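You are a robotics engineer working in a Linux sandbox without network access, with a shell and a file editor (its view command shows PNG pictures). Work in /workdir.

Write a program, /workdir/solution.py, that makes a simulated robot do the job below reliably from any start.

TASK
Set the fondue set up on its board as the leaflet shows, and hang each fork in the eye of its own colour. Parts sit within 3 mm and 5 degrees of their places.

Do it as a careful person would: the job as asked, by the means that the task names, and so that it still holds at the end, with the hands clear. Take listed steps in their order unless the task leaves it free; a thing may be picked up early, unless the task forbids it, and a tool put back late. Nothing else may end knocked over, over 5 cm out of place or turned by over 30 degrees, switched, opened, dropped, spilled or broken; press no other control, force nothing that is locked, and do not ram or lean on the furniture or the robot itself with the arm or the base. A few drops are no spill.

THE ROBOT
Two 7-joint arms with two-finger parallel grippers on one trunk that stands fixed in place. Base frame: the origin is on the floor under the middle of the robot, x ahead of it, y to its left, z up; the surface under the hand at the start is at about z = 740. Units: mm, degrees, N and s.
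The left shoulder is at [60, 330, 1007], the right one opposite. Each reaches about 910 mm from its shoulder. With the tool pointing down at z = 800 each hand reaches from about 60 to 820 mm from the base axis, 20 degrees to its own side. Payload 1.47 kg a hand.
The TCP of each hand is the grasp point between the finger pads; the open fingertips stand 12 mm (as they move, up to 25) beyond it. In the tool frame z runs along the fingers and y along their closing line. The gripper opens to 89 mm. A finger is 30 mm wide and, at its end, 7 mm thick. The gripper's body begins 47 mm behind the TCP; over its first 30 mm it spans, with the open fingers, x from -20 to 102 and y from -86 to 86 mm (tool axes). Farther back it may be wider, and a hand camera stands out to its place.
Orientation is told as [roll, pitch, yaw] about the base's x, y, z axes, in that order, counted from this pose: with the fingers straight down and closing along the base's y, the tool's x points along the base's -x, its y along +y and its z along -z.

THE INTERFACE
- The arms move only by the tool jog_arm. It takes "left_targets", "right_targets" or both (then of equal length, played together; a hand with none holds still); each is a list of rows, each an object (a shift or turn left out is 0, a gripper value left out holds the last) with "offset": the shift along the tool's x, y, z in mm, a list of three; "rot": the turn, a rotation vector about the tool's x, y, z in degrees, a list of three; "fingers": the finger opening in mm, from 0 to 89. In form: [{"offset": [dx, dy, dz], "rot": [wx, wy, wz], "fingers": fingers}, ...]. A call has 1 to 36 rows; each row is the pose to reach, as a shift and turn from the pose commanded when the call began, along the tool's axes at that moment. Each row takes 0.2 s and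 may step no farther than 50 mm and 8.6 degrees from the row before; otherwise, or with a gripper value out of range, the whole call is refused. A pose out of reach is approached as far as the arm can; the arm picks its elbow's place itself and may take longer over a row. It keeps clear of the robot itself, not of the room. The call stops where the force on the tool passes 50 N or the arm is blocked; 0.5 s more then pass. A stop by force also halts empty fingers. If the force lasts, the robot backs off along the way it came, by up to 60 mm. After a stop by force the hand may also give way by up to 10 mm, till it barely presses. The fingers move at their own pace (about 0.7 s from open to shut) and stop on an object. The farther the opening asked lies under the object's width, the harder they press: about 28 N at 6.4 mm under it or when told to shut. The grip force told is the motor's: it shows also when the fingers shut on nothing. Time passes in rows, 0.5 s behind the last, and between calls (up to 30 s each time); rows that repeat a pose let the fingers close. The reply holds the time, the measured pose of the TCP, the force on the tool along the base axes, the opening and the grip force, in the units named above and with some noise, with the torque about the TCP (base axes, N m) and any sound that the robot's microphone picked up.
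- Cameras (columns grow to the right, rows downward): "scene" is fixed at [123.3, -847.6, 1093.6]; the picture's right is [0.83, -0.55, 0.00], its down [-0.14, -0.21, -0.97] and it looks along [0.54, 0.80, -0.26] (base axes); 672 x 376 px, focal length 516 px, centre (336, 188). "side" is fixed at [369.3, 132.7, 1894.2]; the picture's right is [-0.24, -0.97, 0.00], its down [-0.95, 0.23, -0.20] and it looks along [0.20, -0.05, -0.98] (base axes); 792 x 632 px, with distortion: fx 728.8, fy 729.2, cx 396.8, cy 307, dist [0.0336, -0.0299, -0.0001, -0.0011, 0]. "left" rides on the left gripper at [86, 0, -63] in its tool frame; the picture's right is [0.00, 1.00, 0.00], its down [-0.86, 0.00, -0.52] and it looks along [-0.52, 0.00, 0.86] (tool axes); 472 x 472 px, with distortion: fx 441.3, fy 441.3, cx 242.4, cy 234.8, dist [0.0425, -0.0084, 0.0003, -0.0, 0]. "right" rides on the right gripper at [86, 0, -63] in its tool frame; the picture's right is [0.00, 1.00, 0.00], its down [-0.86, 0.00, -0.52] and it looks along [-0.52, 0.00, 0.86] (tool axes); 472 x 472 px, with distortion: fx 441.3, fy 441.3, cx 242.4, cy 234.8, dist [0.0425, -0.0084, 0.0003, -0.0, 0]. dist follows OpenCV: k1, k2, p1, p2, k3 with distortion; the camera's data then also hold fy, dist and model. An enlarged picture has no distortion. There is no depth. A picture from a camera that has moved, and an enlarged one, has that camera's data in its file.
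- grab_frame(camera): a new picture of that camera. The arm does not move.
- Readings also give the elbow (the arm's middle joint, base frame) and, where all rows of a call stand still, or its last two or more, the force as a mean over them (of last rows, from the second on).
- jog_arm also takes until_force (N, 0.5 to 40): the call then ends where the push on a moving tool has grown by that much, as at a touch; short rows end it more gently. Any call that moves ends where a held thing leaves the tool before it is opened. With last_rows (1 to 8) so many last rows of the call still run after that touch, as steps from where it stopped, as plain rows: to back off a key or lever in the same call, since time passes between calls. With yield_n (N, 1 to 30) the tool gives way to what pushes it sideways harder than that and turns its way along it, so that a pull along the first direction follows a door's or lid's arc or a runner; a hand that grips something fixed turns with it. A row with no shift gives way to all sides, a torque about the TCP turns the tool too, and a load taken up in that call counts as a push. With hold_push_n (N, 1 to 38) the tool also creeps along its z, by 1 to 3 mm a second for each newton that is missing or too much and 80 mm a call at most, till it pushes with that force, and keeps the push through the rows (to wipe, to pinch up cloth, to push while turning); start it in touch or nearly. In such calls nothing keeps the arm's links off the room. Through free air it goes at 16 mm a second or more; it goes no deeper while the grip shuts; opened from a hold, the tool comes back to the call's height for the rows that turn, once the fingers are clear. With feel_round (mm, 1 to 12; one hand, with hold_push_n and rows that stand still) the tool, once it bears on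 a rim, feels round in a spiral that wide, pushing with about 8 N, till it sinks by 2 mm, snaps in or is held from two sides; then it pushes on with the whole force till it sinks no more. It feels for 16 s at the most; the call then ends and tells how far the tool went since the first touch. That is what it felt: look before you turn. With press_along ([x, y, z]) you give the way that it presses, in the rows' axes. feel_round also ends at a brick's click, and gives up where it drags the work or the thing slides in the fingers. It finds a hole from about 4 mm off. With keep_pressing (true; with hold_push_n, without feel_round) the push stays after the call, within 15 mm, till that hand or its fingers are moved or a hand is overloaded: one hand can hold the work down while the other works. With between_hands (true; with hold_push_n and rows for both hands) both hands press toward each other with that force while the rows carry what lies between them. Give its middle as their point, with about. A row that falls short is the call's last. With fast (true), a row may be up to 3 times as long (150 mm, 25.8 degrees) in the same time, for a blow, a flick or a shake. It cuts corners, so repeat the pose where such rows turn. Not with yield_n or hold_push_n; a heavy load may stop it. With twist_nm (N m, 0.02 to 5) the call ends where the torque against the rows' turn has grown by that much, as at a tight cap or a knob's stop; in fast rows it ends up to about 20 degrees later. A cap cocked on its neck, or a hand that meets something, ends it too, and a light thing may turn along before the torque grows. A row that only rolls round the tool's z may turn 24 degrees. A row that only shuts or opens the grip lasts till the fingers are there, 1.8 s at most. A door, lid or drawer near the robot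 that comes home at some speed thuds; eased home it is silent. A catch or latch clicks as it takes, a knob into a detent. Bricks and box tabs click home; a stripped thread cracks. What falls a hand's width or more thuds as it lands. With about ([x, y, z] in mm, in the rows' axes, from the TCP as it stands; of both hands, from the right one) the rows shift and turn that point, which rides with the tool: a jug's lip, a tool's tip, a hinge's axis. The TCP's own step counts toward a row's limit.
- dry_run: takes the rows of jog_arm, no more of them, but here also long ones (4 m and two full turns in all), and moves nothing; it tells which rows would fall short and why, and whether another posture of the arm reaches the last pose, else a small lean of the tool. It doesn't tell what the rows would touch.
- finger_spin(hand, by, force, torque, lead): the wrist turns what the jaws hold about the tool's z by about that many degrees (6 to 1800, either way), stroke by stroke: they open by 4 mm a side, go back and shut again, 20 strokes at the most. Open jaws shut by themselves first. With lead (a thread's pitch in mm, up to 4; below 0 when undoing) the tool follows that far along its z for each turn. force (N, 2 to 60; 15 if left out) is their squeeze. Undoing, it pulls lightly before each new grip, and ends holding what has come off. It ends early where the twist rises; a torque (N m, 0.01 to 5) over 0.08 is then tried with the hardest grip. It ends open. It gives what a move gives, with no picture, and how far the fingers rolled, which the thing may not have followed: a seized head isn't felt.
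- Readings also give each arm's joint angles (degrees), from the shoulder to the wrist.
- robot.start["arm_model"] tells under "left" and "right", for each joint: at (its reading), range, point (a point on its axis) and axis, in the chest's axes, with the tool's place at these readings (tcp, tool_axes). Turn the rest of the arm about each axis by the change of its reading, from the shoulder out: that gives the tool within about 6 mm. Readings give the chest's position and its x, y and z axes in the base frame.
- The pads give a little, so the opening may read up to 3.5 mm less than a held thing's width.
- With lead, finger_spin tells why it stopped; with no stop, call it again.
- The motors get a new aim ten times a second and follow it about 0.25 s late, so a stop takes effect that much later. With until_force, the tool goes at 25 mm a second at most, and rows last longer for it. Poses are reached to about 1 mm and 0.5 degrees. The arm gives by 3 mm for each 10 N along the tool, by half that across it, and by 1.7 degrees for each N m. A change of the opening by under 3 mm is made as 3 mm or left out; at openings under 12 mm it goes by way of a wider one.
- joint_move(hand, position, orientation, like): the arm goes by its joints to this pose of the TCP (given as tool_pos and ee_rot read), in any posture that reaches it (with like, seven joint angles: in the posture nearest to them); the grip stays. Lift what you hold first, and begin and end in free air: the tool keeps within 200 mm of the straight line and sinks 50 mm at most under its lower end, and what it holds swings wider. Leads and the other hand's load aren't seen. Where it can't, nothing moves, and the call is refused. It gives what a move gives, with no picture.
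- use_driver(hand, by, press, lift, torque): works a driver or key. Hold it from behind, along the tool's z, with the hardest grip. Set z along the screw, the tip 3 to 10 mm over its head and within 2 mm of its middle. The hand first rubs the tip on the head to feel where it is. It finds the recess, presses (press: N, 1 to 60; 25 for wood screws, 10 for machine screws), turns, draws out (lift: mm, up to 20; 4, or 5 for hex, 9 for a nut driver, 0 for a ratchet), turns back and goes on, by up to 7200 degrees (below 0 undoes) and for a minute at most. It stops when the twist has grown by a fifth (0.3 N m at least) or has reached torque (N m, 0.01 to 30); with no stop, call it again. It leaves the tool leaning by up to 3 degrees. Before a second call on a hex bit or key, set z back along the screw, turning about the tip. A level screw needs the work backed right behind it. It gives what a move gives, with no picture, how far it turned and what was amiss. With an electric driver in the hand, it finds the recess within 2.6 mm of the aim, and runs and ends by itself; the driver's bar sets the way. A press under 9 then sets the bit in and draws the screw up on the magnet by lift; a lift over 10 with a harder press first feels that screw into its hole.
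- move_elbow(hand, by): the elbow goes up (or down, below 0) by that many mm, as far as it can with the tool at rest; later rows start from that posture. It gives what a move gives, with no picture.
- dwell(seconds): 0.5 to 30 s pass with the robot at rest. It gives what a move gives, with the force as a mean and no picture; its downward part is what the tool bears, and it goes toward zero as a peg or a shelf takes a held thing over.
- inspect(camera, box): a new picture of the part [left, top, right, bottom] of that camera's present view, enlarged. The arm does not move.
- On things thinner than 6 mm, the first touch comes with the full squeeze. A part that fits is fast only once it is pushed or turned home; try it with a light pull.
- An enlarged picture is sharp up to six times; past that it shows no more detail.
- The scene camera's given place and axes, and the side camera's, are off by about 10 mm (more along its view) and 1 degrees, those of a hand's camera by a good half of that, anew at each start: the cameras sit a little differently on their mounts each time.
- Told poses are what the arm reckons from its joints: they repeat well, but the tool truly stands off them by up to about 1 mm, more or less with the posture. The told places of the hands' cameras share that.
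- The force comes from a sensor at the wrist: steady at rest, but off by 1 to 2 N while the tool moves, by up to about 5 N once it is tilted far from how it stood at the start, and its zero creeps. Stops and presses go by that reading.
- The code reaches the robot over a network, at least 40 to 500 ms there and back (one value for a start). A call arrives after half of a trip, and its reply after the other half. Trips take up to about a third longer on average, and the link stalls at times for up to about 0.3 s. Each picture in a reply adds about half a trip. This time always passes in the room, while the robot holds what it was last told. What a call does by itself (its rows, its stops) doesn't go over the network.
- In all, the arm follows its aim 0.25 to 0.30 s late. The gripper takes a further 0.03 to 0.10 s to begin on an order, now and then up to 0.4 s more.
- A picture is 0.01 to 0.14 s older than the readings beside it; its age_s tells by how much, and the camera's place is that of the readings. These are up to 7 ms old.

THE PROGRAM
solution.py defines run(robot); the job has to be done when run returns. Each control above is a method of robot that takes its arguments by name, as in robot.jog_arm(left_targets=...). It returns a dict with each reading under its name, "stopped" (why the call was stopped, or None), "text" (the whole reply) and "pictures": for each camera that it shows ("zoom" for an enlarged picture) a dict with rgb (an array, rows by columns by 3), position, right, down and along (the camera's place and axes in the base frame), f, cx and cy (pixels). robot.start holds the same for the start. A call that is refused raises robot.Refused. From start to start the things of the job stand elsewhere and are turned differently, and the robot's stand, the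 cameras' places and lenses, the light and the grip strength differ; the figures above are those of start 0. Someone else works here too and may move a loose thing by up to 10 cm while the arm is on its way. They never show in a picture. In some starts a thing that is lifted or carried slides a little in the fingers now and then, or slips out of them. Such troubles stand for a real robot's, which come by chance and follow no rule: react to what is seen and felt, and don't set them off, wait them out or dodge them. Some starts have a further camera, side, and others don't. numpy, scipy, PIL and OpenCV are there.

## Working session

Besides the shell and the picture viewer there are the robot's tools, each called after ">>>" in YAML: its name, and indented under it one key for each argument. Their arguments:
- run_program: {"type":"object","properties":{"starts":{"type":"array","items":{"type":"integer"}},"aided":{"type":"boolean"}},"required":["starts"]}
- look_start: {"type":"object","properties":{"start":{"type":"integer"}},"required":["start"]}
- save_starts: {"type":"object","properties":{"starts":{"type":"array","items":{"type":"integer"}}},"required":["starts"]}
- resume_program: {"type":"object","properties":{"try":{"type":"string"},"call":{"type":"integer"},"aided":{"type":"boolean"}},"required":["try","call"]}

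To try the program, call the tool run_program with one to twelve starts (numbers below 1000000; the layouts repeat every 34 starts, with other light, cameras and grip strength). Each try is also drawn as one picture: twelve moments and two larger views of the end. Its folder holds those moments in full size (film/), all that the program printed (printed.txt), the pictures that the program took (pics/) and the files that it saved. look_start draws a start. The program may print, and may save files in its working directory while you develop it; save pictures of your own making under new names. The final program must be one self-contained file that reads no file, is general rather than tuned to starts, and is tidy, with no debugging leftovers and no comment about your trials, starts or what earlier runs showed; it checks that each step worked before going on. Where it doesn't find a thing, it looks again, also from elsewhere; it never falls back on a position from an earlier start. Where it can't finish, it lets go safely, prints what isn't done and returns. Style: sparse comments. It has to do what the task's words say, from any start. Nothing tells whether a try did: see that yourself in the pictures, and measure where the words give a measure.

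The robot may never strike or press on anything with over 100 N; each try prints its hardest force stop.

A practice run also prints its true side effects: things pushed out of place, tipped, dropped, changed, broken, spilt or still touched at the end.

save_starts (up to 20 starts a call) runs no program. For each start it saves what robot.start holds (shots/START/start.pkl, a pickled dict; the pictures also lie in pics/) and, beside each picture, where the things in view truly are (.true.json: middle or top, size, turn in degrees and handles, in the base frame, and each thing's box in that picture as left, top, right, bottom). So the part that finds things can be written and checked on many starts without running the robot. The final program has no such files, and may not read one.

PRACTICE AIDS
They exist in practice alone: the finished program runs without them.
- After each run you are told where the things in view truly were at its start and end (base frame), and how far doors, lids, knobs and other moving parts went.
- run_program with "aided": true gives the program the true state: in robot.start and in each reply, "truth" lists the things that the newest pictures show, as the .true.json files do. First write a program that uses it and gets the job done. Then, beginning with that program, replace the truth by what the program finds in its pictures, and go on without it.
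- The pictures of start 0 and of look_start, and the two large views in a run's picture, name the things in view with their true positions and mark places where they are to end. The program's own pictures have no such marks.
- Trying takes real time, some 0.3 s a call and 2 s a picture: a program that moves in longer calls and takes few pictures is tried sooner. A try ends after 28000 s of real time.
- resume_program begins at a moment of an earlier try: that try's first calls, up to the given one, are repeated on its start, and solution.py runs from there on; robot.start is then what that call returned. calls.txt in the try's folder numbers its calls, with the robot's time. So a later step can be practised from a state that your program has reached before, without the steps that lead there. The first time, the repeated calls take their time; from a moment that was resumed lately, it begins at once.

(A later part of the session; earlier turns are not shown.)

View /workdir/dev/m.png

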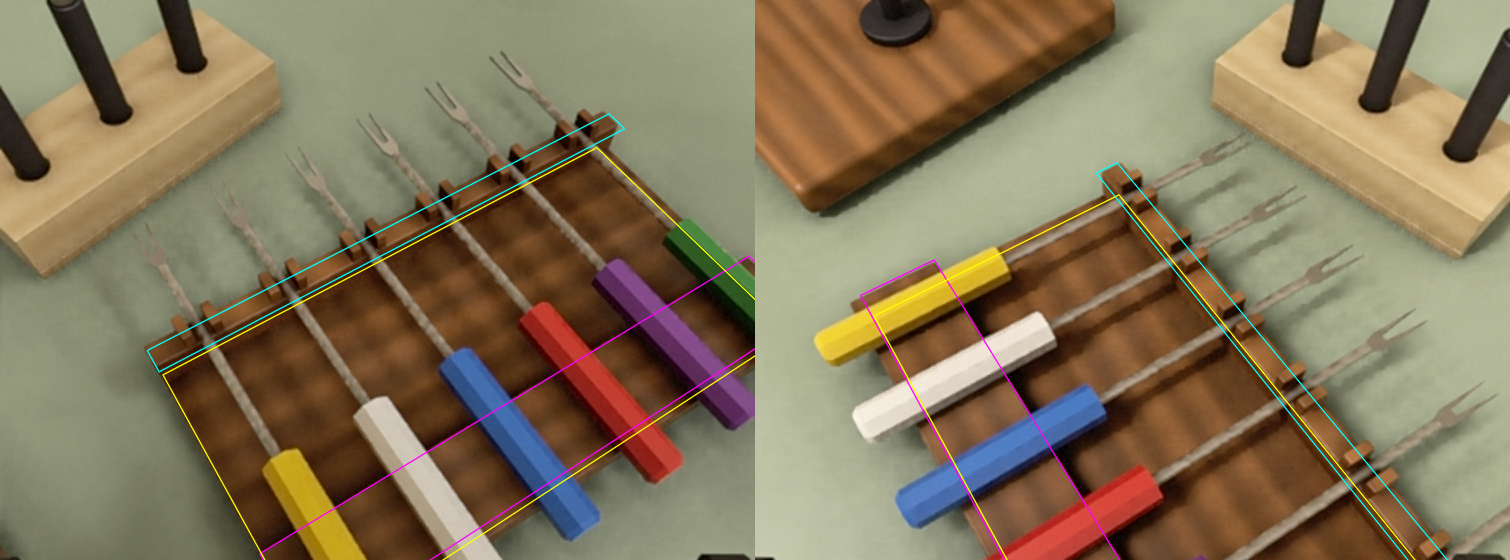

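```bash
cd /workdir; ls; ls src dev runs; wc -l src/*; cat build.sh
```

```text
build.sh
dev
pics
runs
shots
solution.py
src
start0
dev:
cal_009_start30.pkl
cal_011_start2.pkl
cal_011_start22.pkl
cal_011_start3.pkl
cal_011_start4.pkl
cal_011_start6.pkl
cal_011_start8.pkl
g0.py
g1.npy
g1.py
g2.py
g3.py
hook.py
kin0.py
kin1.py
leaf.py
lg.py
m.png
m1.png
mont.py
o1.txt
o2.txt
rodsA.pkl
rodsA_s.pkl
rodsB.pkl
rodsB_s.pkl
s1.py
s2.py
s3.py
s4.py
s5.py
s6.py
showlog.py
src_v1
t6.py
t7.py
t8.py
t8a.txt
t9.py
v0.py
v1.py
v10.py
v11.py
v12.py
v13.py
v14.py
v15.py
v16.py
v17.py
v18.py
v19.py
v2.py
v3.py
v4.py
v5.py
v6.py
v7.py
v8.out
v8.py
v9.py
vt.py
w1.py
w10.py
w11.pkl
w11.py
w11a.txt
w12.py
w13.py
w13a.txt
w14.py
w15.py
w16.py
w2.py
w3.py
w4.py
w5.py
w6.py
w7.py
w8.py
w9.py
x1.py
x2.py
x3.py
x4.py
x5.py
x6.py
xbase.py

runs:
003_start30
004_start1
005_start1
006_start1
007_start1
008_start5
009_start30
010_start1
011_start2
011_start22
011_start3
011_start4
011_start6
011_start8
012_start40
012_start43
013_start40
014_start44
014_start45
014_start46
014_start47
014_start48
014_start49
014_start50
014_start51
015_start51
016_start52
016_start53
016_start54
016_start55
017_start56
017_start57
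017_start58
017_start59
017_start60
017_start61
018_start58
018_start62
018_start63
018_start64
018_start65
018_start66

src:
a_base.py
b_arm.py
c_vision.py
d_shapes.py
e_things.py
f_job.py
  122 src/a_base.py
  343 src/b_arm.py
  431 src/c_vision.py
  105 src/d_shapes.py
  169 src/e_things.py
  615 src/f_job.py
 1785 total
#!/bin/bash
cd /workdir; cat src/a_base.py src/b_arm.py src/c_vision.py src/d_shapes.py src/e_things.py src/f_job.py > solution.py
[ "$1" = dev ] && cat dev/hook.py >> solution.py
python -c "import solution"
```

```bash
cd /workdir; cat src/a_base.py src/b_arm.py
```

```text
"""Sets up the fondue set on its board and hangs each fork in the eye of its colour.

Lengths are in mm and angles in degrees. Poses are 4 x 4 matrices in the base frame.
"""
import itertools
from contextlib import suppress
from dataclasses import dataclass, field, replace
from functools import cached_property

import cv2
import numpy as np
from scipy.optimize import least_squares
from scipy.spatial.transform import Rotation

TABLE = 740.0


class Setback(Exception):
    """A step did not work; it may be tried again."""


# ---------------------------------------------------------------- poses

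def frame(position=(0, 0, 0), rotation=None):
    pose = np.eye(4)
    pose[:3, 3] = position
    if rotation is not None:
        pose[:3, :3] = rotation
    return pose


def shift(x=0.0, y=0.0, z=0.0):
    return frame((x, y, z))


def turn(axis, angle):
    c, s = np.cos(np.radians(angle)), np.sin(np.radians(angle))
    i, j = {"x": (1, 2), "y": (2, 0), "z": (0, 1)}[axis]
    pose = np.eye(4)
    pose[i, i], pose[i, j], pose[j, i], pose[j, j] = c, -s, s, c
    return pose


def nudge(sixes):
    """The pose for a shift and a rotation vector, or a stack of poses for a stack of them."""
    poses = np.tile(np.eye(4), sixes.shape[:-1] + (1, 1))
    poses[..., :3, :3] = Rotation.from_rotvec(sixes[..., 3:], degrees=True).as_matrix()
    poses[..., :3, 3] = sixes[..., :3]
    return poses


def as_six(pose):
    return np.r_[pose[:3, 3], Rotation.from_matrix(pose[:3, :3]).as_rotvec(degrees=True)]


def standing(x, y, z, yaw=0.0):
    return shift(x, y, z) @ turn("z", yaw)


def pointing(bearing, tilt):
    """Fingers down, then tilted towards the bearing; the camera is on that side."""
    return turn("z", bearing) @ turn("y", -tilt) @ turn("x", 180)


def at_height(pose, z):
    return shift(z=z - pose[2, 3]) @ pose


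def inverse(pose):
    return np.linalg.inv(pose)


def apply(pose, points):
    return np.asarray(points, float) @ np.swapaxes(pose[..., :3, :3], -1, -2) + pose[..., None, :3, 3]


def yaw_of(pose):
    return np.degrees(np.arctan2(-pose[0, 1], pose[1, 1]))


def lean_of(pose):
    return np.degrees(np.arccos(np.clip(pose[2, 2], -1, 1)))


def unrolled(pose):
    """The pose turned about its own z so that its x points as far up as it can."""
    return pose @ turn("z", np.degrees(np.arctan2(pose[2, 1], pose[2, 0])))


def wrap(angle, period=360.0):
    return (angle + period / 2) % period - period / 2


def length(vectors):
    return np.linalg.norm(vectors, axis=-1)


def unit(vectors):
    return vectors / (length(vectors)[..., None] + 1e-9)


def apart(a, b):
    six = as_six(inverse(a) @ b)
    return length(six[:3]), length(six[3:])


def offset(a, b):
    """Level distance between two poses."""
    return length(a[:2, 3] - b[:2, 3])


def between(a, b, shares):
    """Poses on the straight way from a to b; both may be stacks of poses."""
    shares = np.asarray(shares, float)[:, None]
    spin = Rotation.from_matrix(np.swapaxes(a[..., :3, :3], -1, -2) @ b[..., :3, :3]).as_rotvec()
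    spins = spin[..., None, :] * shares
    poses = np.zeros(spins.shape[:-1] + (4, 4))
    turns = Rotation.from_rotvec(spins.reshape(-1, 3)).as_matrix().reshape(spins.shape + (3,))
    poses[..., :3, :3] = a[..., None, :3, :3] @ turns
    poses[..., 3] = a[..., None, :, 3] + (b - a)[..., None, :, 3] * shares
    return poses


# ---------------------------------------------------------------- arms

FINGERS_DOWN = np.diag([-1.0, 1.0, -1.0])
AMPLE = 30.0  # a margin beyond this earns a plan nothing more
FINGER_BALLS = 12


def fingertip(opening):
    """How far the fingertips stand beyond the TCP."""
    return np.interp(opening, (0, 12, 30, 47, 60, 75, 89), (24.1, 24.8, 24.4, 23.1, 20.8, 17.1, 12.4))


def tool_balls(opening):
    """Balls (x, y, z, radius) that cover the gripper; the fingers' come first."""
    tip, half = fingertip(opening), opening / 2
    finger = ((11.5, 3.5, 4, 4), (8, 7, 21, 8), (6, 11, 42, 11))
    balls = [(i * x, j * (half + y), tip - z, r) for x, y, z, r in finger for i in (1, -1) for j in (1, -1)]
    balls += [(0, j * (30 + 0.42 * opening), -62, 21) for j in (1, -1)]
    balls += [(0, 0, -68, 22), (0, 28, -105, 38), (0, -28, -105, 38), (-42, 0, -100, 30),
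              (88, 0, -66, 22), (56, 0, -98, 16), (0, 0, -165, 48), (0, 0, -240, 52)]
    return np.array(balls)


def prism(pose, top, radius=0.0, half=(0.0, 0.0), lean=0.0):
    """An obstacle that rises from the table: a rounded rectangle, which may lean along its x."""
    return np.array([pose[0, 3], pose[1, 3], np.radians(yaw_of(pose)), *half, radius, top, lean])


def rod(a, b, radius, top):
    way = (b - a)[:2]
    return np.array([*(a + b)[:2] / 2, np.arctan2(way[1], way[0]), length(way) / 2, 0, radius, top, 0])


def room_gaps(centres, radii, obstacles):
    x, y, z = np.moveaxis(centres.astype(np.float32), -1, 0)
    gaps = np.full(x.shape, 500, np.float32)
    for cx, cy, yaw, half_x, half_y, radius, top, lean in np.float32(obstacles):
        c, s, dx, dy = np.cos(yaw), np.sin(yaw), x - cx, y - cy
        u = np.abs(c * dx + s * dy - lean * (np.minimum(z, top) - TABLE)) - half_x
        v = np.abs(c * dy - s * dx) - half_y
        side = np.hypot(np.maximum(u, 0), np.maximum(v, 0)) - radius
        gaps = np.minimum(gaps, np.hypot(np.maximum(side, 0), np.maximum(z - top, 0)))
    return gaps - radii


def tool_gap(poses, opening, obstacles):
    """Clearance of the gripper. The fingers are meant to come near things, and so count less."""
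    balls = tool_balls(opening)
    centres = apply(poses, balls[:, :3])
    gaps = room_gaps(centres, balls[:, 3], obstacles)
    body = np.minimum(gaps, centres[..., 2] - balls[:, 3] - TABLE)[..., FINGER_BALLS:]
    return np.minimum(4 * gaps[..., :FINGER_BALLS].min(-1), 1.5 * body.min(-1))


def segment_gaps(points, a, b):
    along = np.clip(((points - a) * (b - a)).sum(-1) / ((b - a) ** 2).sum(-1), 0, 1)
    return length(points - a - along[..., None] * (b - a))


class Chain:
    """The joints of one arm; every method takes a batch of postures (radians)."""

    def __init__(self, model, chest):
        self.zero = np.radians(model["at"])
        self.low, self.high = np.radians(model["range"]).T
        self.points = apply(chest, model["point"])
        self.axes = unit(np.array(model["axis"]) @ chest[:3, :3].T)
        self.tool = chest @ frame(model["tcp"], Rotation.from_matrix(np.transpose(model["tool_axes"])).as_matrix())
        self.skews = [np.cross(np.eye(3), axis) for axis in self.axes]

    def forward(self, q):
        spin, move = np.tile(np.eye(3), (len(q), 1, 1)), np.zeros((len(q), 3))
        axes, joints = np.zeros((2, len(q), 7, 3))
        for i, skew in enumerate(self.skews):
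            axes[:, i], joints[:, i] = spin @ self.axes[i], spin @ self.points[i] + move
            angle = (q[:, i] - self.zero[i])[:, None, None]
            spin = spin @ (np.eye(3) + np.sin(angle) * skew + (1 - np.cos(angle)) * (skew @ skew))
            move = joints[:, i] - spin @ self.points[i]
        poses = np.tile(np.eye(4), (len(q), 1, 1))
        poses[:, :3, :3], poses[:, :3, 3] = spin @ self.tool[:3, :3], spin @ self.tool[:3, 3] + move
        jacobians = np.concatenate([np.cross(axes, poses[:, None, :3, 3] - joints) / 1000, axes], 2)
        return poses, np.swapaxes(jacobians, 1, 2), joints

    def solve(self, q, goals, steps):
        """Least joint motion towards the goals, which is also how the arm follows rows."""
        for _ in range(steps):
            poses, jac, _ = self.forward(q)
            spins = goals[..., :3, :3] @ np.swapaxes(poses[:, :3, :3], 1, 2)
            error = np.c_[(goals[..., :3, 3] - poses[:, :3, 3]) / 1000, Rotation.from_matrix(spins).as_rotvec()]
            back = np.swapaxes(jac, 1, 2)
            step = (back @ np.linalg.solve(jac @ back + 1e-5 * np.eye(6), error[..., None]))[..., 0]
            q = np.clip(q + step / np.maximum(1, np.abs(step).max(1, keepdims=True) / 0.5), self.low, self.high)
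        return q, length(error) < 2e-3

    def limb_balls(self, joints):
        elbow, wrist = joints[:, 3:4], joints[:, 4:5]
        shares = np.array([0, 0.3, 0.55, 0.8, 1])[:, None]
        return elbow + (wrist - elbow) * shares, np.array([62, 70, 60, 45, 50.0])

    def own_gap(self, poses, joints, balls):
        """Clearance of the wrist, the gripper and its load from the rest of this arm."""
        limbs, radii = self.limb_balls(joints)
        centres = np.concatenate([apply(poses, balls[:, :3]), limbs[:, 3:]], 1)
        radii = np.r_[balls[:, 3], radii[3:]]
        shoulder = joints[:, :1]
        foot = segment_gaps(centres, shoulder - (0, 0, 300), shoulder) - radii - 68
        upper = segment_gaps(centres, shoulder, joints[:, 2:3]) - radii - 55
        fore = segment_gaps(centres, joints[:, 3:4], joints[:, 4:5]) - radii - 42
        fore = fore[:, :-2][:, balls[:, 2] > -150]
        return np.minimum(np.minimum(foot, upper).min(1), fore.min(1))

    def margin(self, q, opening, obstacles):
        poses, jac, joints = self.forward(q)
        limits = np.degrees(np.minimum(q - self.low, self.high - q).min(1))
        ease = np.sqrt(np.abs(np.linalg.eigvalsh(jac @ np.swapaxes(jac, 1, 2))[:, 0]))
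        limbs, radii = self.limb_balls(joints)
        room = room_gaps(limbs, radii, obstacles).min(1)
        above = (limbs[..., 2] - radii).min(1) - TABLE - 80
        own = self.own_gap(poses, joints, tool_balls(opening))
        return np.min([2.5 * limits, 450 * ease, room - 10, above, own], 0)


@dataclass
class Plan:
    hand: "Hand"
    choice: object
    posture: np.ndarray
    margin: float = 0.0
    score: float = 0.0


class Hand:
    """One arm with its gripper and camera."""

    def __init__(self, robot, readings, name):
        self.robot, self.readings, self.name = robot, readings, name
        self.side = 1 if name == "left" else -1
        chest = frame(readings["chest position"], np.transpose(readings["chest axes"]))
        self.chain = Chain(readings["arm_model"][name], chest)
        self.shoulder = self.chain.points[0]
        self.aim = self.pose
        self.opening = self.gap
        self.width = 0.0  # of what it is meant to hold
        self.mount = np.eye(4)
        self.balance = np.ones(3, np.float32)
        self.other = None
        self.brink = 0.0  # x of the table's front edge; loads stay beyond it

    @property
    def pose(self):
        spin = Rotation.from_euler("xyz", self.readings[f"{self.name}_ee_rot"], degrees=True).as_matrix()
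        return frame(self.readings[f"{self.name}_tool_pos"], spin @ FINGERS_DOWN)

    @property
    def posture(self):
        return np.radians(self.readings[f"{self.name}_joint angles"])

    @property
    def gap(self):
        return self.readings[f"{self.name}_finger_gap"]

    @property
    def holds(self):
        return self.opening == 0 and abs(self.gap - self.width) < 4.5

    def bearing(self, pose):
        return np.degrees(np.arctan2(pose[1, 3] - self.shoulder[1], pose[0, 3] - self.shoulder[0]))

    def call(self, control, **arguments):
        try:
            reply = getattr(self.robot, control)(**arguments)
        except self.robot.Refused as refusal:
            raise Setback(f"{control} was refused: {refusal}") from None
        self.readings.update({key: value for key, value in reply.items() if key.startswith(("left_", "right_"))})
        return reply

    def follow(self, poses, **options):
        """Runs through the poses; gives why it stopped, or None."""
        size = 36 if options else 22
        for first in range(0, len(poses), size):
            batch = poses[first:first + size]
            sixes = [as_six(inverse(self.aim) @ pose) for pose in batch]
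            rows = [{"offset": six[:3].tolist(), "rot": six[3:].tolist()} for six in sixes]
            stopped = self.call("jog_arm", **{f"{self.name}_targets": rows}, **options)["stopped"]
            self.aim = batch[-1]
            if stopped:
                self.aim = self.pose
                return stopped
        return None

    def move(self, *goals, pace=40.0):
        """Straight moves through free air."""
        poses = [self.aim]
        for goal in goals:
            distance, angle = apart(poses[-1], goal)
            count = int(1.3 * max(distance / pace, angle / min(8, pace / 4))) + 1
            shares = np.arange(1, count + 1) / count
            poses += list(between(poses[-1], goal, shares - 0.045 * np.sin(2 * np.pi * shares)))
        stopped = self.follow(poses[1:] + [poses[-1]] * 2)
        distance, angle = apart(self.pose, goals[-1])
        if stopped or distance > 6 or angle > 3:
            self.aim = self.pose
            raise Setback(stopped or f"the {self.name} hand fell short by {distance:.0f} mm and {angle:.0f} degrees")
        self.aim = between(self.aim, self.pose, [0.3])[0]

    def feel(self, goal, force, pace=2.0):
        """A slow straight move that ends at a touch; tells whether it touched."""
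        distance, angle = apart(self.aim, goal)
        count = int(max(distance / pace, angle / 2)) + 1
        poses = list(between(self.aim, goal, np.arange(1, count + 1) / count))
        return self.follow(poses + [goal] * 2, until_force=force) is not None

    def look(self, box=None):
        if box is None:
            return View(self.call("grab_frame", camera=self.name)["pictures"][self.name], self)
        return View(self.call("inspect", camera=self.name, box=box)["pictures"]["zoom"], self)

    def fingers(self, opening):
        self.opening = float(np.clip(opening, 0, 89))
        self.call("jog_arm", **{f"{self.name}_targets": [{"fingers": self.opening}]})

    def seeds(self, goals):
        """Postures from which to search for each goal: the elbow swung both ways, the wrist both ways."""
        bearings = np.arctan2(goals[:, 1, 3] - self.shoulder[1], goals[:, 0, 3] - self.shoulder[0])
        rolls = bearings - np.arctan2(goals[:, 1, 0], goals[:, 0, 0])
        shapes = [(-0.9 * swing, -0.2, swing, 1.9, flip, 1.1 if flip == 0 else -0.8, flip)
                  for swing in (0, 0.6, -0.6, 1.3, -1.3) for flip in (0, 2.6, -2.6)]
        q = np.tile(shapes, (len(goals), 1, 1))
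        q[..., 0] += bearings[:, None]
        q[..., 6] = wrap(q[..., 6] + rolls[:, None], 2 * np.pi)
        return np.concatenate([np.clip(q, self.chain.low, self.chain.high),
                               np.tile(self.posture, (len(goals), 1, 1))], 1)

    def rate(self, paths, opening, obstacles):
        """For each path of poses: the best posture to begin with, and the least margin along it."""
        seeds = self.seeds(paths[:, 0])
        owner = np.repeat(np.arange(len(paths)), seeds.shape[1])
        first, reached = self.chain.solve(seeds.reshape(-1, 7), paths[owner, 0], 16)
        q, margins = first.copy(), np.where(reached, AMPLE, -1.0)
        for step in range(paths.shape[1]):
            live = margins > 0
            if not live.any():
                break
            q[live], reached = self.chain.solve(q[live], paths[owner[live], step], 4)
            margins[live] = np.minimum(margins[live], np.where(reached, self.chain.margin(q[live], opening, obstacles), -1))
        detour = length(first - self.posture) + 2 * np.abs(first[:, 2]) + np.abs(first[:, 4])
        best = (margins - 0.8 * detour).reshape(len(paths), -1).argmax(1) + np.arange(len(paths)) * seeds.shape[1]
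        return first[best], margins[best], 0.8 * detour[best]

    def way_gap(self, q, load, obstacles):
        poses, _, joints = self.chain.forward(q)
        balls = np.vstack([tool_balls(max(self.opening, self.gap)), load])
        limbs, radii = self.chain.limb_balls(joints)
        centres, radii = np.concatenate([apply(poses, balls[:, :3]), limbs], 1), np.r_[balls[:, 3], radii]
        room = np.minimum(room_gaps(centres, radii, obstacles), centres[..., 2] - radii - TABLE - 60)
        headroom = np.maximum(1330 - centres[..., 2], 620 - centres[..., 0]) + 60 - radii
        other = (length(centres[:, :, None] - self.other.balls()[:, :3]) - self.other.balls()[:, 3]).min(2) - radii
        over = apply(poses, load[:, :3])[..., 0].min(1, initial=1000) - self.brink
        return np.min([*np.min([room, headroom, other], 2), over, self.chain.own_gap(poses, joints, balls) + 20], 0)

    def balls(self):
        poses, _, joints = self.chain.forward(self.posture[None])
        tool, (limbs, radii) = tool_balls(89)[FINGER_BALLS - 4:], self.chain.limb_balls(joints)
        return np.vstack([np.c_[apply(poses[0], tool[:, :3]), tool[:, 3]], np.c_[limbs[0], radii],
                          np.r_[self.shoulder, 80], np.r_[joints[0, :3:2].mean(0), 70]])

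    def travel(self, goal, obstacles, load=np.zeros((0, 4))):
        """Goes to a posture by the joints, round the obstacles."""
        start, shares = self.posture, np.linspace(0, 1, 13)[:, None]
        wanted = min(40, self.way_gap(np.array([start, goal]), load, obstacles).min() - 4)
        random = np.random.default_rng(0)
        routes = []
        for spread in (0, 0.25, 0.5, 0.8):
            vias = (start + goal) / 2 + spread * random.normal(size=(90 if spread else 1, 7))
            vias = np.clip(vias, self.chain.low + 0.1, self.chain.high - 0.1)[:, None]
            ways = np.concatenate([start + (vias - start) * shares, vias + (goal - vias) * shares[1:]], 1)
            gaps = self.way_gap(ways.reshape(-1, 7), load, obstacles).reshape(len(ways), -1).min(1)
            lengths = length(np.diff(ways, axis=1)).sum(1)
            routes += [(min(gap, wanted), -far, way) for gap, far, way in zip(gaps, lengths, ways)]
            gap, _, way = max(routes, key=lambda route: route[:2])
            if gap >= wanted:
                break
        if gap < min(15, wanted):
            raise Setback(f"the {self.name} arm has no free way")
        self.hop(way)

    def hop(self, way):
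        poses = self.chain.forward(way)[0]
        line = np.linspace(0, 1, len(way))[:, None]
        straight = np.abs(way - way[0] - (way[-1] - way[0]) * line).max() < 0.03
        bulge = segment_gaps(poses[:, :3, 3], poses[0, :3, 3], poses[-1, :3, 3] + 0.01).max()
        sag = min(poses[0, 2, 3], poses[-1, 2, 3]) - poses[:, 2, 3].min()
        if len(way) < 3 or (straight and bulge < 90 and sag < 25):
            angles = Rotation.from_matrix(poses[-1, :3, :3] @ FINGERS_DOWN).as_euler("xyz", degrees=True)
            try:
                stopped = self.call("joint_move", hand=self.name, position=poses[-1, :3, 3].tolist(),
                                    orientation=angles.tolist(), like=np.degrees(way[-1]).tolist())["stopped"]
            except Setback:
                if len(way) < 3:
                    return self.move(poses[-1])
            else:
                self.aim = self.pose if stopped else poses[-1]
                if stopped:
                    raise Setback(stopped)
                return
        self.hop(way[:len(way) // 2 + 1])
        self.hop(way[len(way) // 2:])


def worth(margin):
    return np.minimum(margin, AMPLE) - 2 * np.maximum(0, 10 - margin)


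def choose(options, steps, opening, obstacles):
    """The best plan among options (cost, hand, choice, key poses); None if none will do."""
    best = None
    for hand in dict.fromkeys(option[1] for option in options):
        own = [option for option in options if option[1] is hand]
        keys = np.array([option[3] for option in own])
        stretch = length(apply(keys, [(0, 0, -247)])[..., 0, :] - hand.shoulder).max(1)
        near = np.flatnonzero(stretch < 712)
        if not len(near):
            continue
        keys = keys[near]
        legs = [between(keys[:, i], keys[:, i + 1], np.arange(1, n + 1) / n) for i, n in enumerate(steps)]
        paths = np.concatenate([keys[:, :1]] + legs, 1)
        around = obstacles + [prism(frame(hand.other.shoulder), hand.other.shoulder[2] + 200, 110)]
        gaps = tool_gap(paths, opening, around).min(1)
        costs = np.array([own[i][0] for i in near])
        hopes = worth(gaps) + worth((716 - stretch[near]) * 1.2) - costs
        order = [i for i in np.argsort(-hopes, kind="stable") if gaps[i] > 2]
        for first in range(0, min(len(order), 320), 40):
            batch = order[first:first + 40]
            if best and best.score + 6 >= hopes[batch[0]]:
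                break
            postures, margins, detours = hand.rate(paths[batch], opening, around)
            for i, posture, margin, detour in zip(batch, postures, margins, detours):
                score = worth(gaps[i]) + worth(margin) - costs[i] - detour
                if margin > 2 and (best is None or score > best.score):
                    best = Plan(hand, own[near[i]][2], posture, min(margin, gaps[i]), score)
    return best
```

```bash
cd /workdir; cat src/c_vision.py
```

```text
# ---------------------------------------------------------------- vision

CAMERA = shift(86, 0, -63) @ turn("y", -31.11) @ turn("z", 90)
UNSEEN = 0.3  # the score of an edge point that a picture does not show


def ramp(values, zero, one):
    return np.clip((values - zero) / (one - zero), 0, 1)


def sample(image, pixels, mode=cv2.INTER_LINEAR):
    flat = np.float32(pixels).reshape(-1, 2)
    padded = np.resize(flat, (-(-len(flat) // 512) * 512 or 512, 2)).reshape(-1, 512, 2)
    values = cv2.remap(image, padded, None, mode, borderMode=cv2.BORDER_REPLICATE)
    return values.reshape(-1, *image.shape[2:])[:len(flat)].reshape(*pixels.shape[:-1], *image.shape[2:])


def circle(radius, z, count, x=0.0, y=0.0):
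    angles = 2 * np.pi * (np.arange(count) + 0.5) / count
    return np.c_[x + radius * np.cos(angles), y + radius * np.sin(angles), np.full(count, z)]


def segment(a, b, count):
    return np.array(a) + np.subtract(b, a) * ((np.arange(count) + 0.5) / count)[:, None]


@dataclass
class Shape:
    """What a thing looks like, in its own frame."""

    rims: list = field(default_factory=list)  # (radius, z, x, y) of circles about z
    lines: list = field(default_factory=list)  # (from, to)
    tubes: list = field(default_factory=list)  # (inner, outer, low, high, x, y) of solids that hide things
    walls: list = field(default_factory=list)  # (radius, low, high, x, y) of round walls seen in profile
    paint: list = field(default_factory=list)  # (colour, points); the first patch is centred, and leads a search
    reach: float = 0.0  # how far out the features lie that show its turn; 0 if it is round
    period: float = 360.0

    @cached_property
    def bare(self):
        """The same without the table round it."""
        return replace(self, paint=[patch for patch in self.paint if patch[0] != "table"])

    def joined(self, other, pose):
        """The edges of this shape with those of another that stands upright at the pose."""
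        def at(middle):
            return apply(pose, [(*(middle or (0, 0)), 0)])[0, :2]

        up = pose[2, 3]
        return Shape(
            self.rims + [(radius, z + up, *at(middle)) for radius, z, *middle in other.rims],
            self.lines + [apply(pose, line) for line in other.lines],
            self.tubes + [(a, b, low + up, high + up, *at(middle)) for a, b, low, high, *middle in other.tubes],
            self.walls + [(radius, low + up, high + up, *at(middle)) for radius, low, high, *middle in other.walls],
            reach=self.reach)

    def hides(self, points, eye):
        hidden = np.zeros(len(points), bool)
        rays = eye - points
        rise = np.where(np.abs(rays[:, 2]) < 1e-6, 1e-6, rays[:, 2])
        for inner, outer, low, high, *middle in self.tubes:
            ends = np.clip((np.array([[low + 0.3], [high - 0.3]]) - points[:, 2]) / rise, 0, 1)
            near, far = ends.min(0), ends.max(0)
            start, step = points[:, :2] - (middle or (0, 0)), rays[:, :2]
            closest = np.clip(-(start * step).sum(1) / ((step ** 2).sum(1) + 1e-9), near, far)
            radii = [length(start + step * share[:, None]) for share in (closest, near, far)]
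            hidden |= (far > near) & (radii[0] < outer - 0.15) & (np.maximum(radii[1], radii[2]) > inner + 0.15)
        return hidden

    def outline(self, eye, spacing):
        """Points on the edges that are seen from the eye, and the edges' directions there."""
        lines, points, tangents = list(self.lines), [], []
        for radius, z, *middle in self.rims:
            count = int(np.clip(2 * np.pi * radius / spacing, 12, 120))
            points.append(circle(radius, z, count, *middle))
            tangents.append(np.cross((0, 0, 1), circle(1, 0, count)))
        for radius, low, high, *middle in self.walls:
            towards = eye[:2] - (middle or (0, 0))
            if length(towards) > radius * 1.2:
                for side in (1, -1):
                    angle = np.arctan2(towards[1], towards[0]) + side * np.arccos(radius / length(towards))
                    x, y = np.add(middle or (0, 0), (radius * np.cos(angle), radius * np.sin(angle)))
                    lines.append(((x, y, low), (x, y, high)))
        for a, b in lines:
            way = np.subtract(b, a)
            seen = length(np.cross(way, unit(eye - a)))
            points.append(segment(a, b, int(np.clip(seen / spacing, 1, 30))))
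            tangents.append(np.tile(unit(way), (len(points[-1]), 1)))
        points, tangents = np.vstack(points), np.vstack(tangents)
        visible = ~self.hides(points, eye)
        return points[visible], tangents[visible]


class View:
    """One picture of a hand's camera."""

    def __init__(self, picture, hand):
        axes = Rotation.from_matrix(np.transpose([picture[key] for key in ("right", "down", "along")]))
        self.hand, self.gap = hand, hand.gap
        self.tool = frame(hand.pose[:3, 3], axes.as_matrix() @ CAMERA[:3, :3].T)
        self.focus, self.centre = picture["f"], np.float32([picture["cx"], picture["cy"]]) - 0.5
        self.distortion = picture.get("dist", (0, 0))[:2]
        self.rgb = np.float32(picture["rgb"]) / 255
        self.size = np.float32(self.rgb.shape[1::-1])
        self.lab = cv2.GaussianBlur(cv2.cvtColor(self.rgb, cv2.COLOR_RGB2Lab), (0, 0), 0.8)
        self.maps = {}

    @property
    def camera(self):
        return self.tool @ CAMERA @ self.hand.mount

    def pixels(self, points):
        """Pixels of points in the camera's frame."""
        flat = points[..., :2] / np.maximum(points[..., 2:], 1)
        square = np.minimum(flat[..., :1] ** 2 + flat[..., 1:] ** 2, 1)
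        return flat * (self.focus * (1 + square * (self.distortion[0] + self.distortion[1] * square))) + self.centre

    def project(self, points):
        return self.pixels(apply(inverse(self.camera), points))

    def ground(self, pixels, z):
        rays = np.c_[(pixels - self.centre) / self.focus, np.ones(len(pixels))] @ self.camera[:3, :3].T
        return self.camera[:3, 3] + rays * (z - self.camera[2, 3]) / np.minimum(rays[:, 2:], -0.4)

    @property
    def middle(self):
        """The spot of the table in the middle of the picture."""
        return frame(self.ground(self.size[None] / 2, TABLE)[0])

    def grain(self, pose):
        """Millimetres to a pixel at this pose."""
        return length(pose[:3, 3] - self.camera[:3, 3]) / self.focus

    @property
    def finger_depth(self):
        key = self.hand.mount.tobytes()
        if key not in self.maps:
            self.maps[key] = self.cast_fingers(CAMERA @ self.hand.mount)
        return self.maps[key]

    def cast_fingers(self, mount):
        grid = np.stack(np.meshgrid(*[np.arange(0, n, 2.0) for n in self.size]), -1)
        rays = np.dstack([(grid - self.centre) / self.focus, np.ones(grid.shape[:2])]) @ mount[:3, :3].T
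        tip, half, depth = fingertip(self.gap), self.gap / 2, np.full(grid.shape[:2], 1e4, np.float32)
        for side, (thick, end) in itertools.product((1, -1), ((9, tip + 1), (15, tip - 12), (30, tip - 36))):
            corners = np.array([(-16, side * (half - 0.3), -50), (16.5, side * (half + thick), end)])
            hits = (corners[:, None, None] - mount[:3, 3]) / (rays + 1e-9)
            enter, leave = hits.min(0).max(-1), hits.max(0).min(-1)
            depth = np.where((enter < leave) & (enter < depth), np.float32(enter), depth)
        return cv2.erode(depth, np.ones((3, 3)))

    def shows(self, points, pixels):
        inside = (np.minimum(pixels, self.size - 1 - pixels).min(-1) > 3) & (points[..., 2] > 20)
        return inside & (points[..., 2] < sample(self.finger_depth, pixels / 2, cv2.INTER_NEAREST) + 1)

    @cached_property
    def colours(self):
        rgb = cv2.GaussianBlur(self.rgb, (0, 0), 1) * self.hand.balance
        hue, purity, value = cv2.split(cv2.cvtColor(rgb, cv2.COLOR_RGB2HSV))
        value = value / np.percentile(value[:len(value) * 3 // 5], 60)

        def tint(middle, width, least, most=1.0):
            near = ramp(np.abs(wrap(hue - middle)), 1.4 * width, 0.8 * width) * ramp(value, 0.15, 0.3)
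            return near * ramp(purity, least - 0.12, least + 0.05) * ramp(purity, most + 0.13, most)

        maps = {"red": tint(3, 12, 0.52), "yellow": tint(54, 10, 0.68), "green": tint(118, 24, 0.45),
                "blue": tint(216, 24, 0.3), "purple": tint(290, 35, 0.28), "wood": tint(28, 20, 0.33),
                "pale": tint(52, 15, 0.26, 0.55) * ramp(value, 0.5, 0.8), "table": tint(102, 32, 0.16, 0.4),
                "paper": ramp(purity, 0.3, 0.18) * ramp(value, 0.7, 0.95), "dark": ramp(value, 0.62, 0.42),
                "white": ramp(purity, 0.23, 0.16) * ramp(value, 0.85, 1.15)}
        maps["paper"] *= 1 - maps["table"]
        return {name: np.uint8(255 * values) for name, values in maps.items()}

    def edge_field(self, blur):
        """Edge directions as doubled angles, weighed by contrast."""
        if blur not in self.maps:
            if blur:
                self.maps[blur] = cv2.GaussianBlur(self.edge_field(0), (0, 0), blur) * float(np.hypot(1, blur / 1.8))
            else:
                gx, gy = (cv2.Sobel(self.lab, -1, i, 1 - i, scale=1 / 8) for i in (1, 0))
                power = (gx * gx + gy * gy).sum(-1, keepdims=True) + 2.0 ** 2
                self.maps[0] = np.dstack([(gx * gx - gy * gy).sum(-1), 2 * (gx * gy).sum(-1)]) / power
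        return self.maps[blur]

    def facing(self, shape, pose, spacing):
        """The shape's edge points that face this camera, in the shape's frame."""
        return shape.outline((inverse(pose) @ self.camera)[:3, 3], spacing * self.grain(pose))

    def outline(self, shape, pose, others=(), spacing=4.0):
        """The shape's edge points that this picture shows."""
        eye = self.camera[None, :3, 3]
        points, tangents = self.facing(shape, pose, spacing)
        seen = apply(inverse(self.camera) @ pose, points)
        keep = self.shows(seen, self.pixels(seen))
        for other, place in others:
            keep &= ~other.hides(apply(inverse(place) @ pose, points), apply(inverse(place), eye)[0])
        return points[keep], tangents[keep], keep.mean()

    def normals(self, relative, points, tangents):
        seen = apply(relative, points)
        pixels = self.pixels(seen)
        along = unit(self.pixels(seen + 0.2 * tangents @ np.swapaxes(relative[..., :3, :3], -1, -2)) - pixels)
        return seen, pixels, along[..., ::-1] * np.float32((-1, 1))

    def edge_score(self, poses, points, tangents, step=0.0):
        """For each pose: how well the points lie on edges of their own direction, within about the step."""
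        if not len(points):
            return np.zeros(len(poses))
        seen, pixels, normal = self.normals(np.float32(inverse(self.camera) @ poses), points, tangents)
        values = sample(self.edge_field(round(0.5 * step / self.grain(poses[len(poses) // 2]))), pixels)
        x, y = normal[..., 0], normal[..., 1]
        agree = np.minimum(values[..., 0] * (x * x - y * y) + values[..., 1] * 2 * x * y, 1)
        return np.where(self.shows(seen, pixels), agree, UNSEEN).mean(-1)

    def evidence(self, shape, pose, others=()):
        """How many edge points bear out the pose, less those that gainsay it; what it hides counts nothing."""
        points, tangents, _ = self.outline(shape, pose, others)
        return len(points) * (self.edge_score(pose[None], points, tangents, 0.25)[0] - UNSEEN)

    def paint_scores(self, poses, paint):
        """For each pose and patch of paint: how many of its points have the colour, and how many are shown."""
        relative, hits, counts = np.float32(inverse(self.camera) @ poses), [], []
        for colour, points in paint:
            seen = np.float32(apply(relative, points))
            pixels = self.pixels(seen)
            shown = self.shows(seen, pixels)
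            values = sample(self.colours[colour.split()[-1]], pixels) / np.float32(255)
            hits.append(((1 - values if colour.startswith("not") else values) * shown).mean(-1))
            counts.append(shown.mean(-1))
        return np.array(hits), np.array(counts)

    def edge_points(self, relative, points, tangents, window):
        """Where the nearest strong edges cross the points' normals: pixels, normals and weights."""
        _, pixels, normal = self.normals(relative, points, tangents)
        steps = np.arange(-window - 1, window + 1.01, 0.5)
        profiles = sample(self.lab, pixels[:, None] + normal[:, None] * steps[:, None], cv2.INTER_CUBIC)
        slope, steps = length(profiles[:, 2:] - profiles[:, :-2]), steps[2:-2]
        before, here, after = slope[:, :-2], slope[:, 1:-1], slope[:, 2:]
        merit = np.sqrt(here) * ((here >= after) & (here > before)) * np.exp(-(steps / window) ** 2 * 1.5)
        pick = np.arange(len(points)), merit.argmax(1)
        bend = np.minimum(before[pick] - 2 * here[pick] + after[pick], -1e-6)
        moves = steps[pick[1]] + np.clip(0.25 * (before[pick] - after[pick]) / bend, -0.5, 0.5)
        return pixels + normal * moves[:, None], normal, (merit[pick] > 0) * ramp(here[pick], 1, 6)


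def paint_score(views, poses, shape):
    hits, counts = np.sum([view.paint_scores(poses, shape.paint) for view in views], 0)
    return (hits / np.maximum(counts, 0.6)).mean(0)


def adjust(views, shape, arrange, spread, others=(), windows=(4, 2.5, 1.5)):
    """Fits numbers to the edges. arrange(numbers) gives the shape's pose and a correction of the camera."""
    numbers, spread = np.zeros(len(spread)), np.maximum(spread, 1e-4)
    for window in windows:
        pose, correction = arrange(numbers)
        matches = []
        for view in views:
            points, tangents, _ = view.outline(shape, pose, others)
            if len(points):
                relative = inverse(view.camera @ correction) @ pose
                matches.append((view, points, *view.edge_points(relative, points, tangents, window)))
        if not matches:
            break

        def misses(trial):
            pose, correction = arrange(trial)
            return np.concatenate([((view.pixels(apply(inverse(view.camera @ correction) @ pose, points)) - goal)
                                    * normal).sum(1) for view, points, goal, normal, _ in matches])

        weights = np.concatenate([match[-1] for match in matches])
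        for _ in range(4):
            miss = misses(numbers)
            slopes = np.transpose([misses(numbers + 0.01 * axis) - miss for axis in np.eye(len(spread))]) / 0.01
            trust = 0.2 * weights / (1 + (miss / (0.3 * window)) ** 2)
            normal_matrix = slopes.T @ (slopes * trust[:, None]) + np.diag(spread ** -2.0)
            numbers = numbers - np.linalg.solve(normal_matrix, slopes.T @ (trust * miss) + numbers / spread ** 2)
    return numbers


@dataclass
class Sighting:
    pose: np.ndarray
    edges: float
    paint: float
    share: float

    @property
    def quality(self):
        return (self.edges + self.paint) / 2 * min(1, 0.4 + self.share)


def swings(pivot, pose, sixes):
    """The pose moved by each of the sixes, in the pivot's frame."""
    return pivot @ nudge(sixes) @ inverse(pivot) @ pose


def refine(views, shape, pose, spread, pivot, others=()):
    six = adjust(views, shape, lambda six: (swings(pivot, pose, six), np.eye(4)), spread, others)
    return swings(pivot, pose, six)


def judge(view, shape, pose, others=()):
    points, tangents, share = view.outline(shape, pose, others)
    edges = view.edge_score(pose[None], points, tangents)[0]
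    if not shape.paint:
        return Sighting(pose, edges, 1.0, share)
    hits, counts = view.paint_scores(pose[None], shape.paint)
    return Sighting(pose, edges, hits.sum() / max(counts.sum(), 0.5), share)


def track(view, shape, pose, span, spread, pivot=None, others=(), lever=None):
    """The best pose within the span of the given one, fitted as freely as the spread allows."""
    pivot = shift(*pose[:3, 3]) if pivot is None else pivot
    span = np.array(span, float)
    scale = np.r_[1, 1, 1, np.full(3, np.radians(1) * (lever or shape.reach or 1))]
    step = max(1.2 * view.grain(pose), (np.prod((2 * span * scale)[span > 0]) / 2500) ** (1 / max(1, (span > 0).sum())))
    while span.any():
        points, tangents, _ = view.outline(shape, pose, others)
        thin = max(1, len(points) // 90)
        counts = np.ceil(span * scale / step).astype(int)
        sixes = np.array(list(itertools.product(*[np.linspace(-s, s, 2 * n + 1) for s, n in zip(span, counts)])))
        poses = swings(pivot, pose, sixes)
        scores = view.edge_score(poses, points[::thin], tangents[::thin], step)
        if shape.paint:
            scores = scores + 0.5 * paint_score([view], poses, shape)
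        pose = poses[(scores - 0.03 * length(sixes / np.maximum(span, 1e-6))).argmax()]
        span, step = (span > 0) * 1.5 * step / scale * (step > 2.5 * view.grain(pose)), step / 3
    return judge(view, shape, refine([view], shape, pose, spread, pivot, others), others)


def level(shape, distance, angle, rise=0.0):
    return np.array([distance, distance, rise, 0, 0, angle if shape.reach else 0])


def search(view, shape, rest, count, taken=()):
    """Sightings of the shape anywhere outside the taken prisms; rest is how it would lie at x = y = 0."""
    height = apply(rest, shape.paint[0][1])[:, 2].mean()
    corners = view.ground(np.array([(0, 0), (0, 1), (1, 0), (1, 1)]) * view.size, height)[:, :2]
    low, high = corners.min(0), corners.max(0)
    step = max(2.0, np.sqrt(np.prod(high - low)) / 170)
    grid = np.stack(np.meshgrid(*[np.arange(a, b, step) for a, b in zip(low, high)]), -1).reshape(-1, 2)
    grid = grid[room_gaps(np.c_[grid, np.full(len(grid), rest[2, 3] + 5)], 0, taken) > 3]
    places = np.tile(np.eye(4), (len(grid), 1, 1))
    places[:, :2, 3] = grid
    places = places[view.paint_scores(places @ rest, shape.paint[:1])[0][0] > 0.3]
    if not len(places):
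        return []
    places = places[::len(places) // 6000 + 1]
    turns = np.array([turn("z", yaw) @ rest for yaw in np.arange(0, shape.period if shape.reach else 1, 12)])
    poses = (places[:, None] @ turns).reshape(-1, 4, 4)
    scores = np.concatenate([paint_score([view], poses[i:i + 8000], shape) for i in range(0, len(poses), 8000)])
    best = np.argsort(-scores)[:4000]
    points, tangents = shape.outline(apply(inverse(rest), [(0, 0, TABLE + 2000)])[0], 3.0)
    thin = max(1, len(points) // 60)
    poses = poses[best]
    scores = scores[best] + 0.7 * view.edge_score(poses, points[::thin], tangents[::thin], step)
    sightings = []
    while len(sightings) < count and scores.max() > 0.5:
        pose = poses[scores.argmax()]
        sightings.append(track(view, shape, pose, level(shape, 6, 8), level(shape, 5, 5)))
        alike = np.abs(poses[:, :3, :3] - pose[:3, :3]).max((1, 2)) < 0.7
        scores[(length(poses[:, :2, 3] - pose[:2, 3]) < 18) & alike] = 0
    return sightings


def locate(views, shape, pose, centre, rise, others):
    """Fits a pose to views from several sides, free in all ways; rise is how far up the first view's ray it may be."""
    random, pivot = np.random.default_rng(0), shift(z=centre)
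    ray = (views[0].camera - pose @ pivot)[:3, 3]
    poses = np.tile(pose, (9000, 1, 1))
    poses[:, :3, 3] += np.outer(rise * (random.exponential(size=len(poses)) - 0.3), ray / ray[2])
    for step, swing in ((7, 24), (5, 12), (3, 6), (1.5, 3)):
        sixes = random.normal(size=(len(poses), 6)) * np.repeat((step, swing), 3) * random.random((len(poses), 1))
        poses = poses @ pivot @ nudge(sixes) @ inverse(pivot)
        scores = 0.7 * paint_score(views, poses, shape) - np.maximum(0, TABLE + 3 - (poses @ pivot)[:, 2, 3]) / 20
        for view in views:
            points, tangents = view.facing(shape, pose, 5)
            thin = max(1, len(points) // 45)
            scores += view.edge_score(poses, points[::thin], tangents[::thin], step) / len(views)
        poses = np.repeat(poses[np.argsort(-scores)[:20]], 150, 0)
        pose = poses[0]
    return refine(views, shape, pose, (3, 3, 3, 3, 3, 3), pose @ pivot, others)


def agreement(views, shape, pose, others=()):
    """How well all the pictures together bear out the shape at this pose."""
    outlines = [(view, *view.outline(shape, pose, others)) for view in views]
    shown = [(view.edge_score(pose[None], points, tangents, 3)[0], len(points), share)
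             for view, points, tangents, share in outlines if share > 0.3]
    if not shown:
        return 0.0
    edges, weights, shares = np.transpose(shown)
    paint = paint_score(views, pose[None], shape)[0]
    return Sighting(pose, np.average(edges, weights=weights), paint, shares.sum()).quality


def best_painted(views, shape, poses):
    scores = np.concatenate([paint_score(views, poses[i:i + 8000], shape) for i in range(0, len(poses), 8000)])
    return poses[scores.argmax()], scores.max()


def viewpoint(target, attitude, distance):
    """The pose of a tool with this attitude that has the target in plain view of its camera."""
    return frame(target, attitude[:3, :3]) @ frame(-apply(CAMERA, [(0, -0.1 * distance, distance)])[0])


def white_balance(view):
    """Gains that give the table, which fills most of the view, its usual green."""
    middle = np.median(view.rgb[:280].reshape(-1, 3), 0)
    return np.float32(np.clip(np.array([0.86, 1, 0.72]) * middle[1] / middle, 0.8, 1.25))


def calibrate(views, shape, poses, guess):
    """The correction of the camera's mount and the shape's pose that agree with all views; also the misfit."""
    spread = np.array([8, 8, 8, 0.8, 0.8, 0.8, 20, 20, 3])
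    points = [view.outline(shape, pose, spacing=12)[0] for view, pose in zip(views, poses)]
    goals = [view.project(apply(pose, own)) for view, pose, own in zip(views, poses, points)]

    def arrange(numbers):
        return guess @ standing(numbers[6], numbers[7], 0, numbers[8]), nudge(numbers[:6])

    def misses(numbers):
        pose, correction = arrange(numbers)
        return np.concatenate([view.pixels(apply(inverse(view.camera @ correction) @ pose, own)) - goal
                               for view, own, goal in zip(views, points, goals)]).ravel()

    rough = least_squares(lambda x: np.r_[0.1 * misses(x), x / spread], np.zeros(9), diff_step=1e-3).x
    fine = adjust(views, shape, lambda x: arrange(rough + x), spread, windows=(4, 3, 2, 1.5, 1.5))
    return (*arrange(rough + fine), np.sqrt(np.mean(misses(rough) ** 2)))
```

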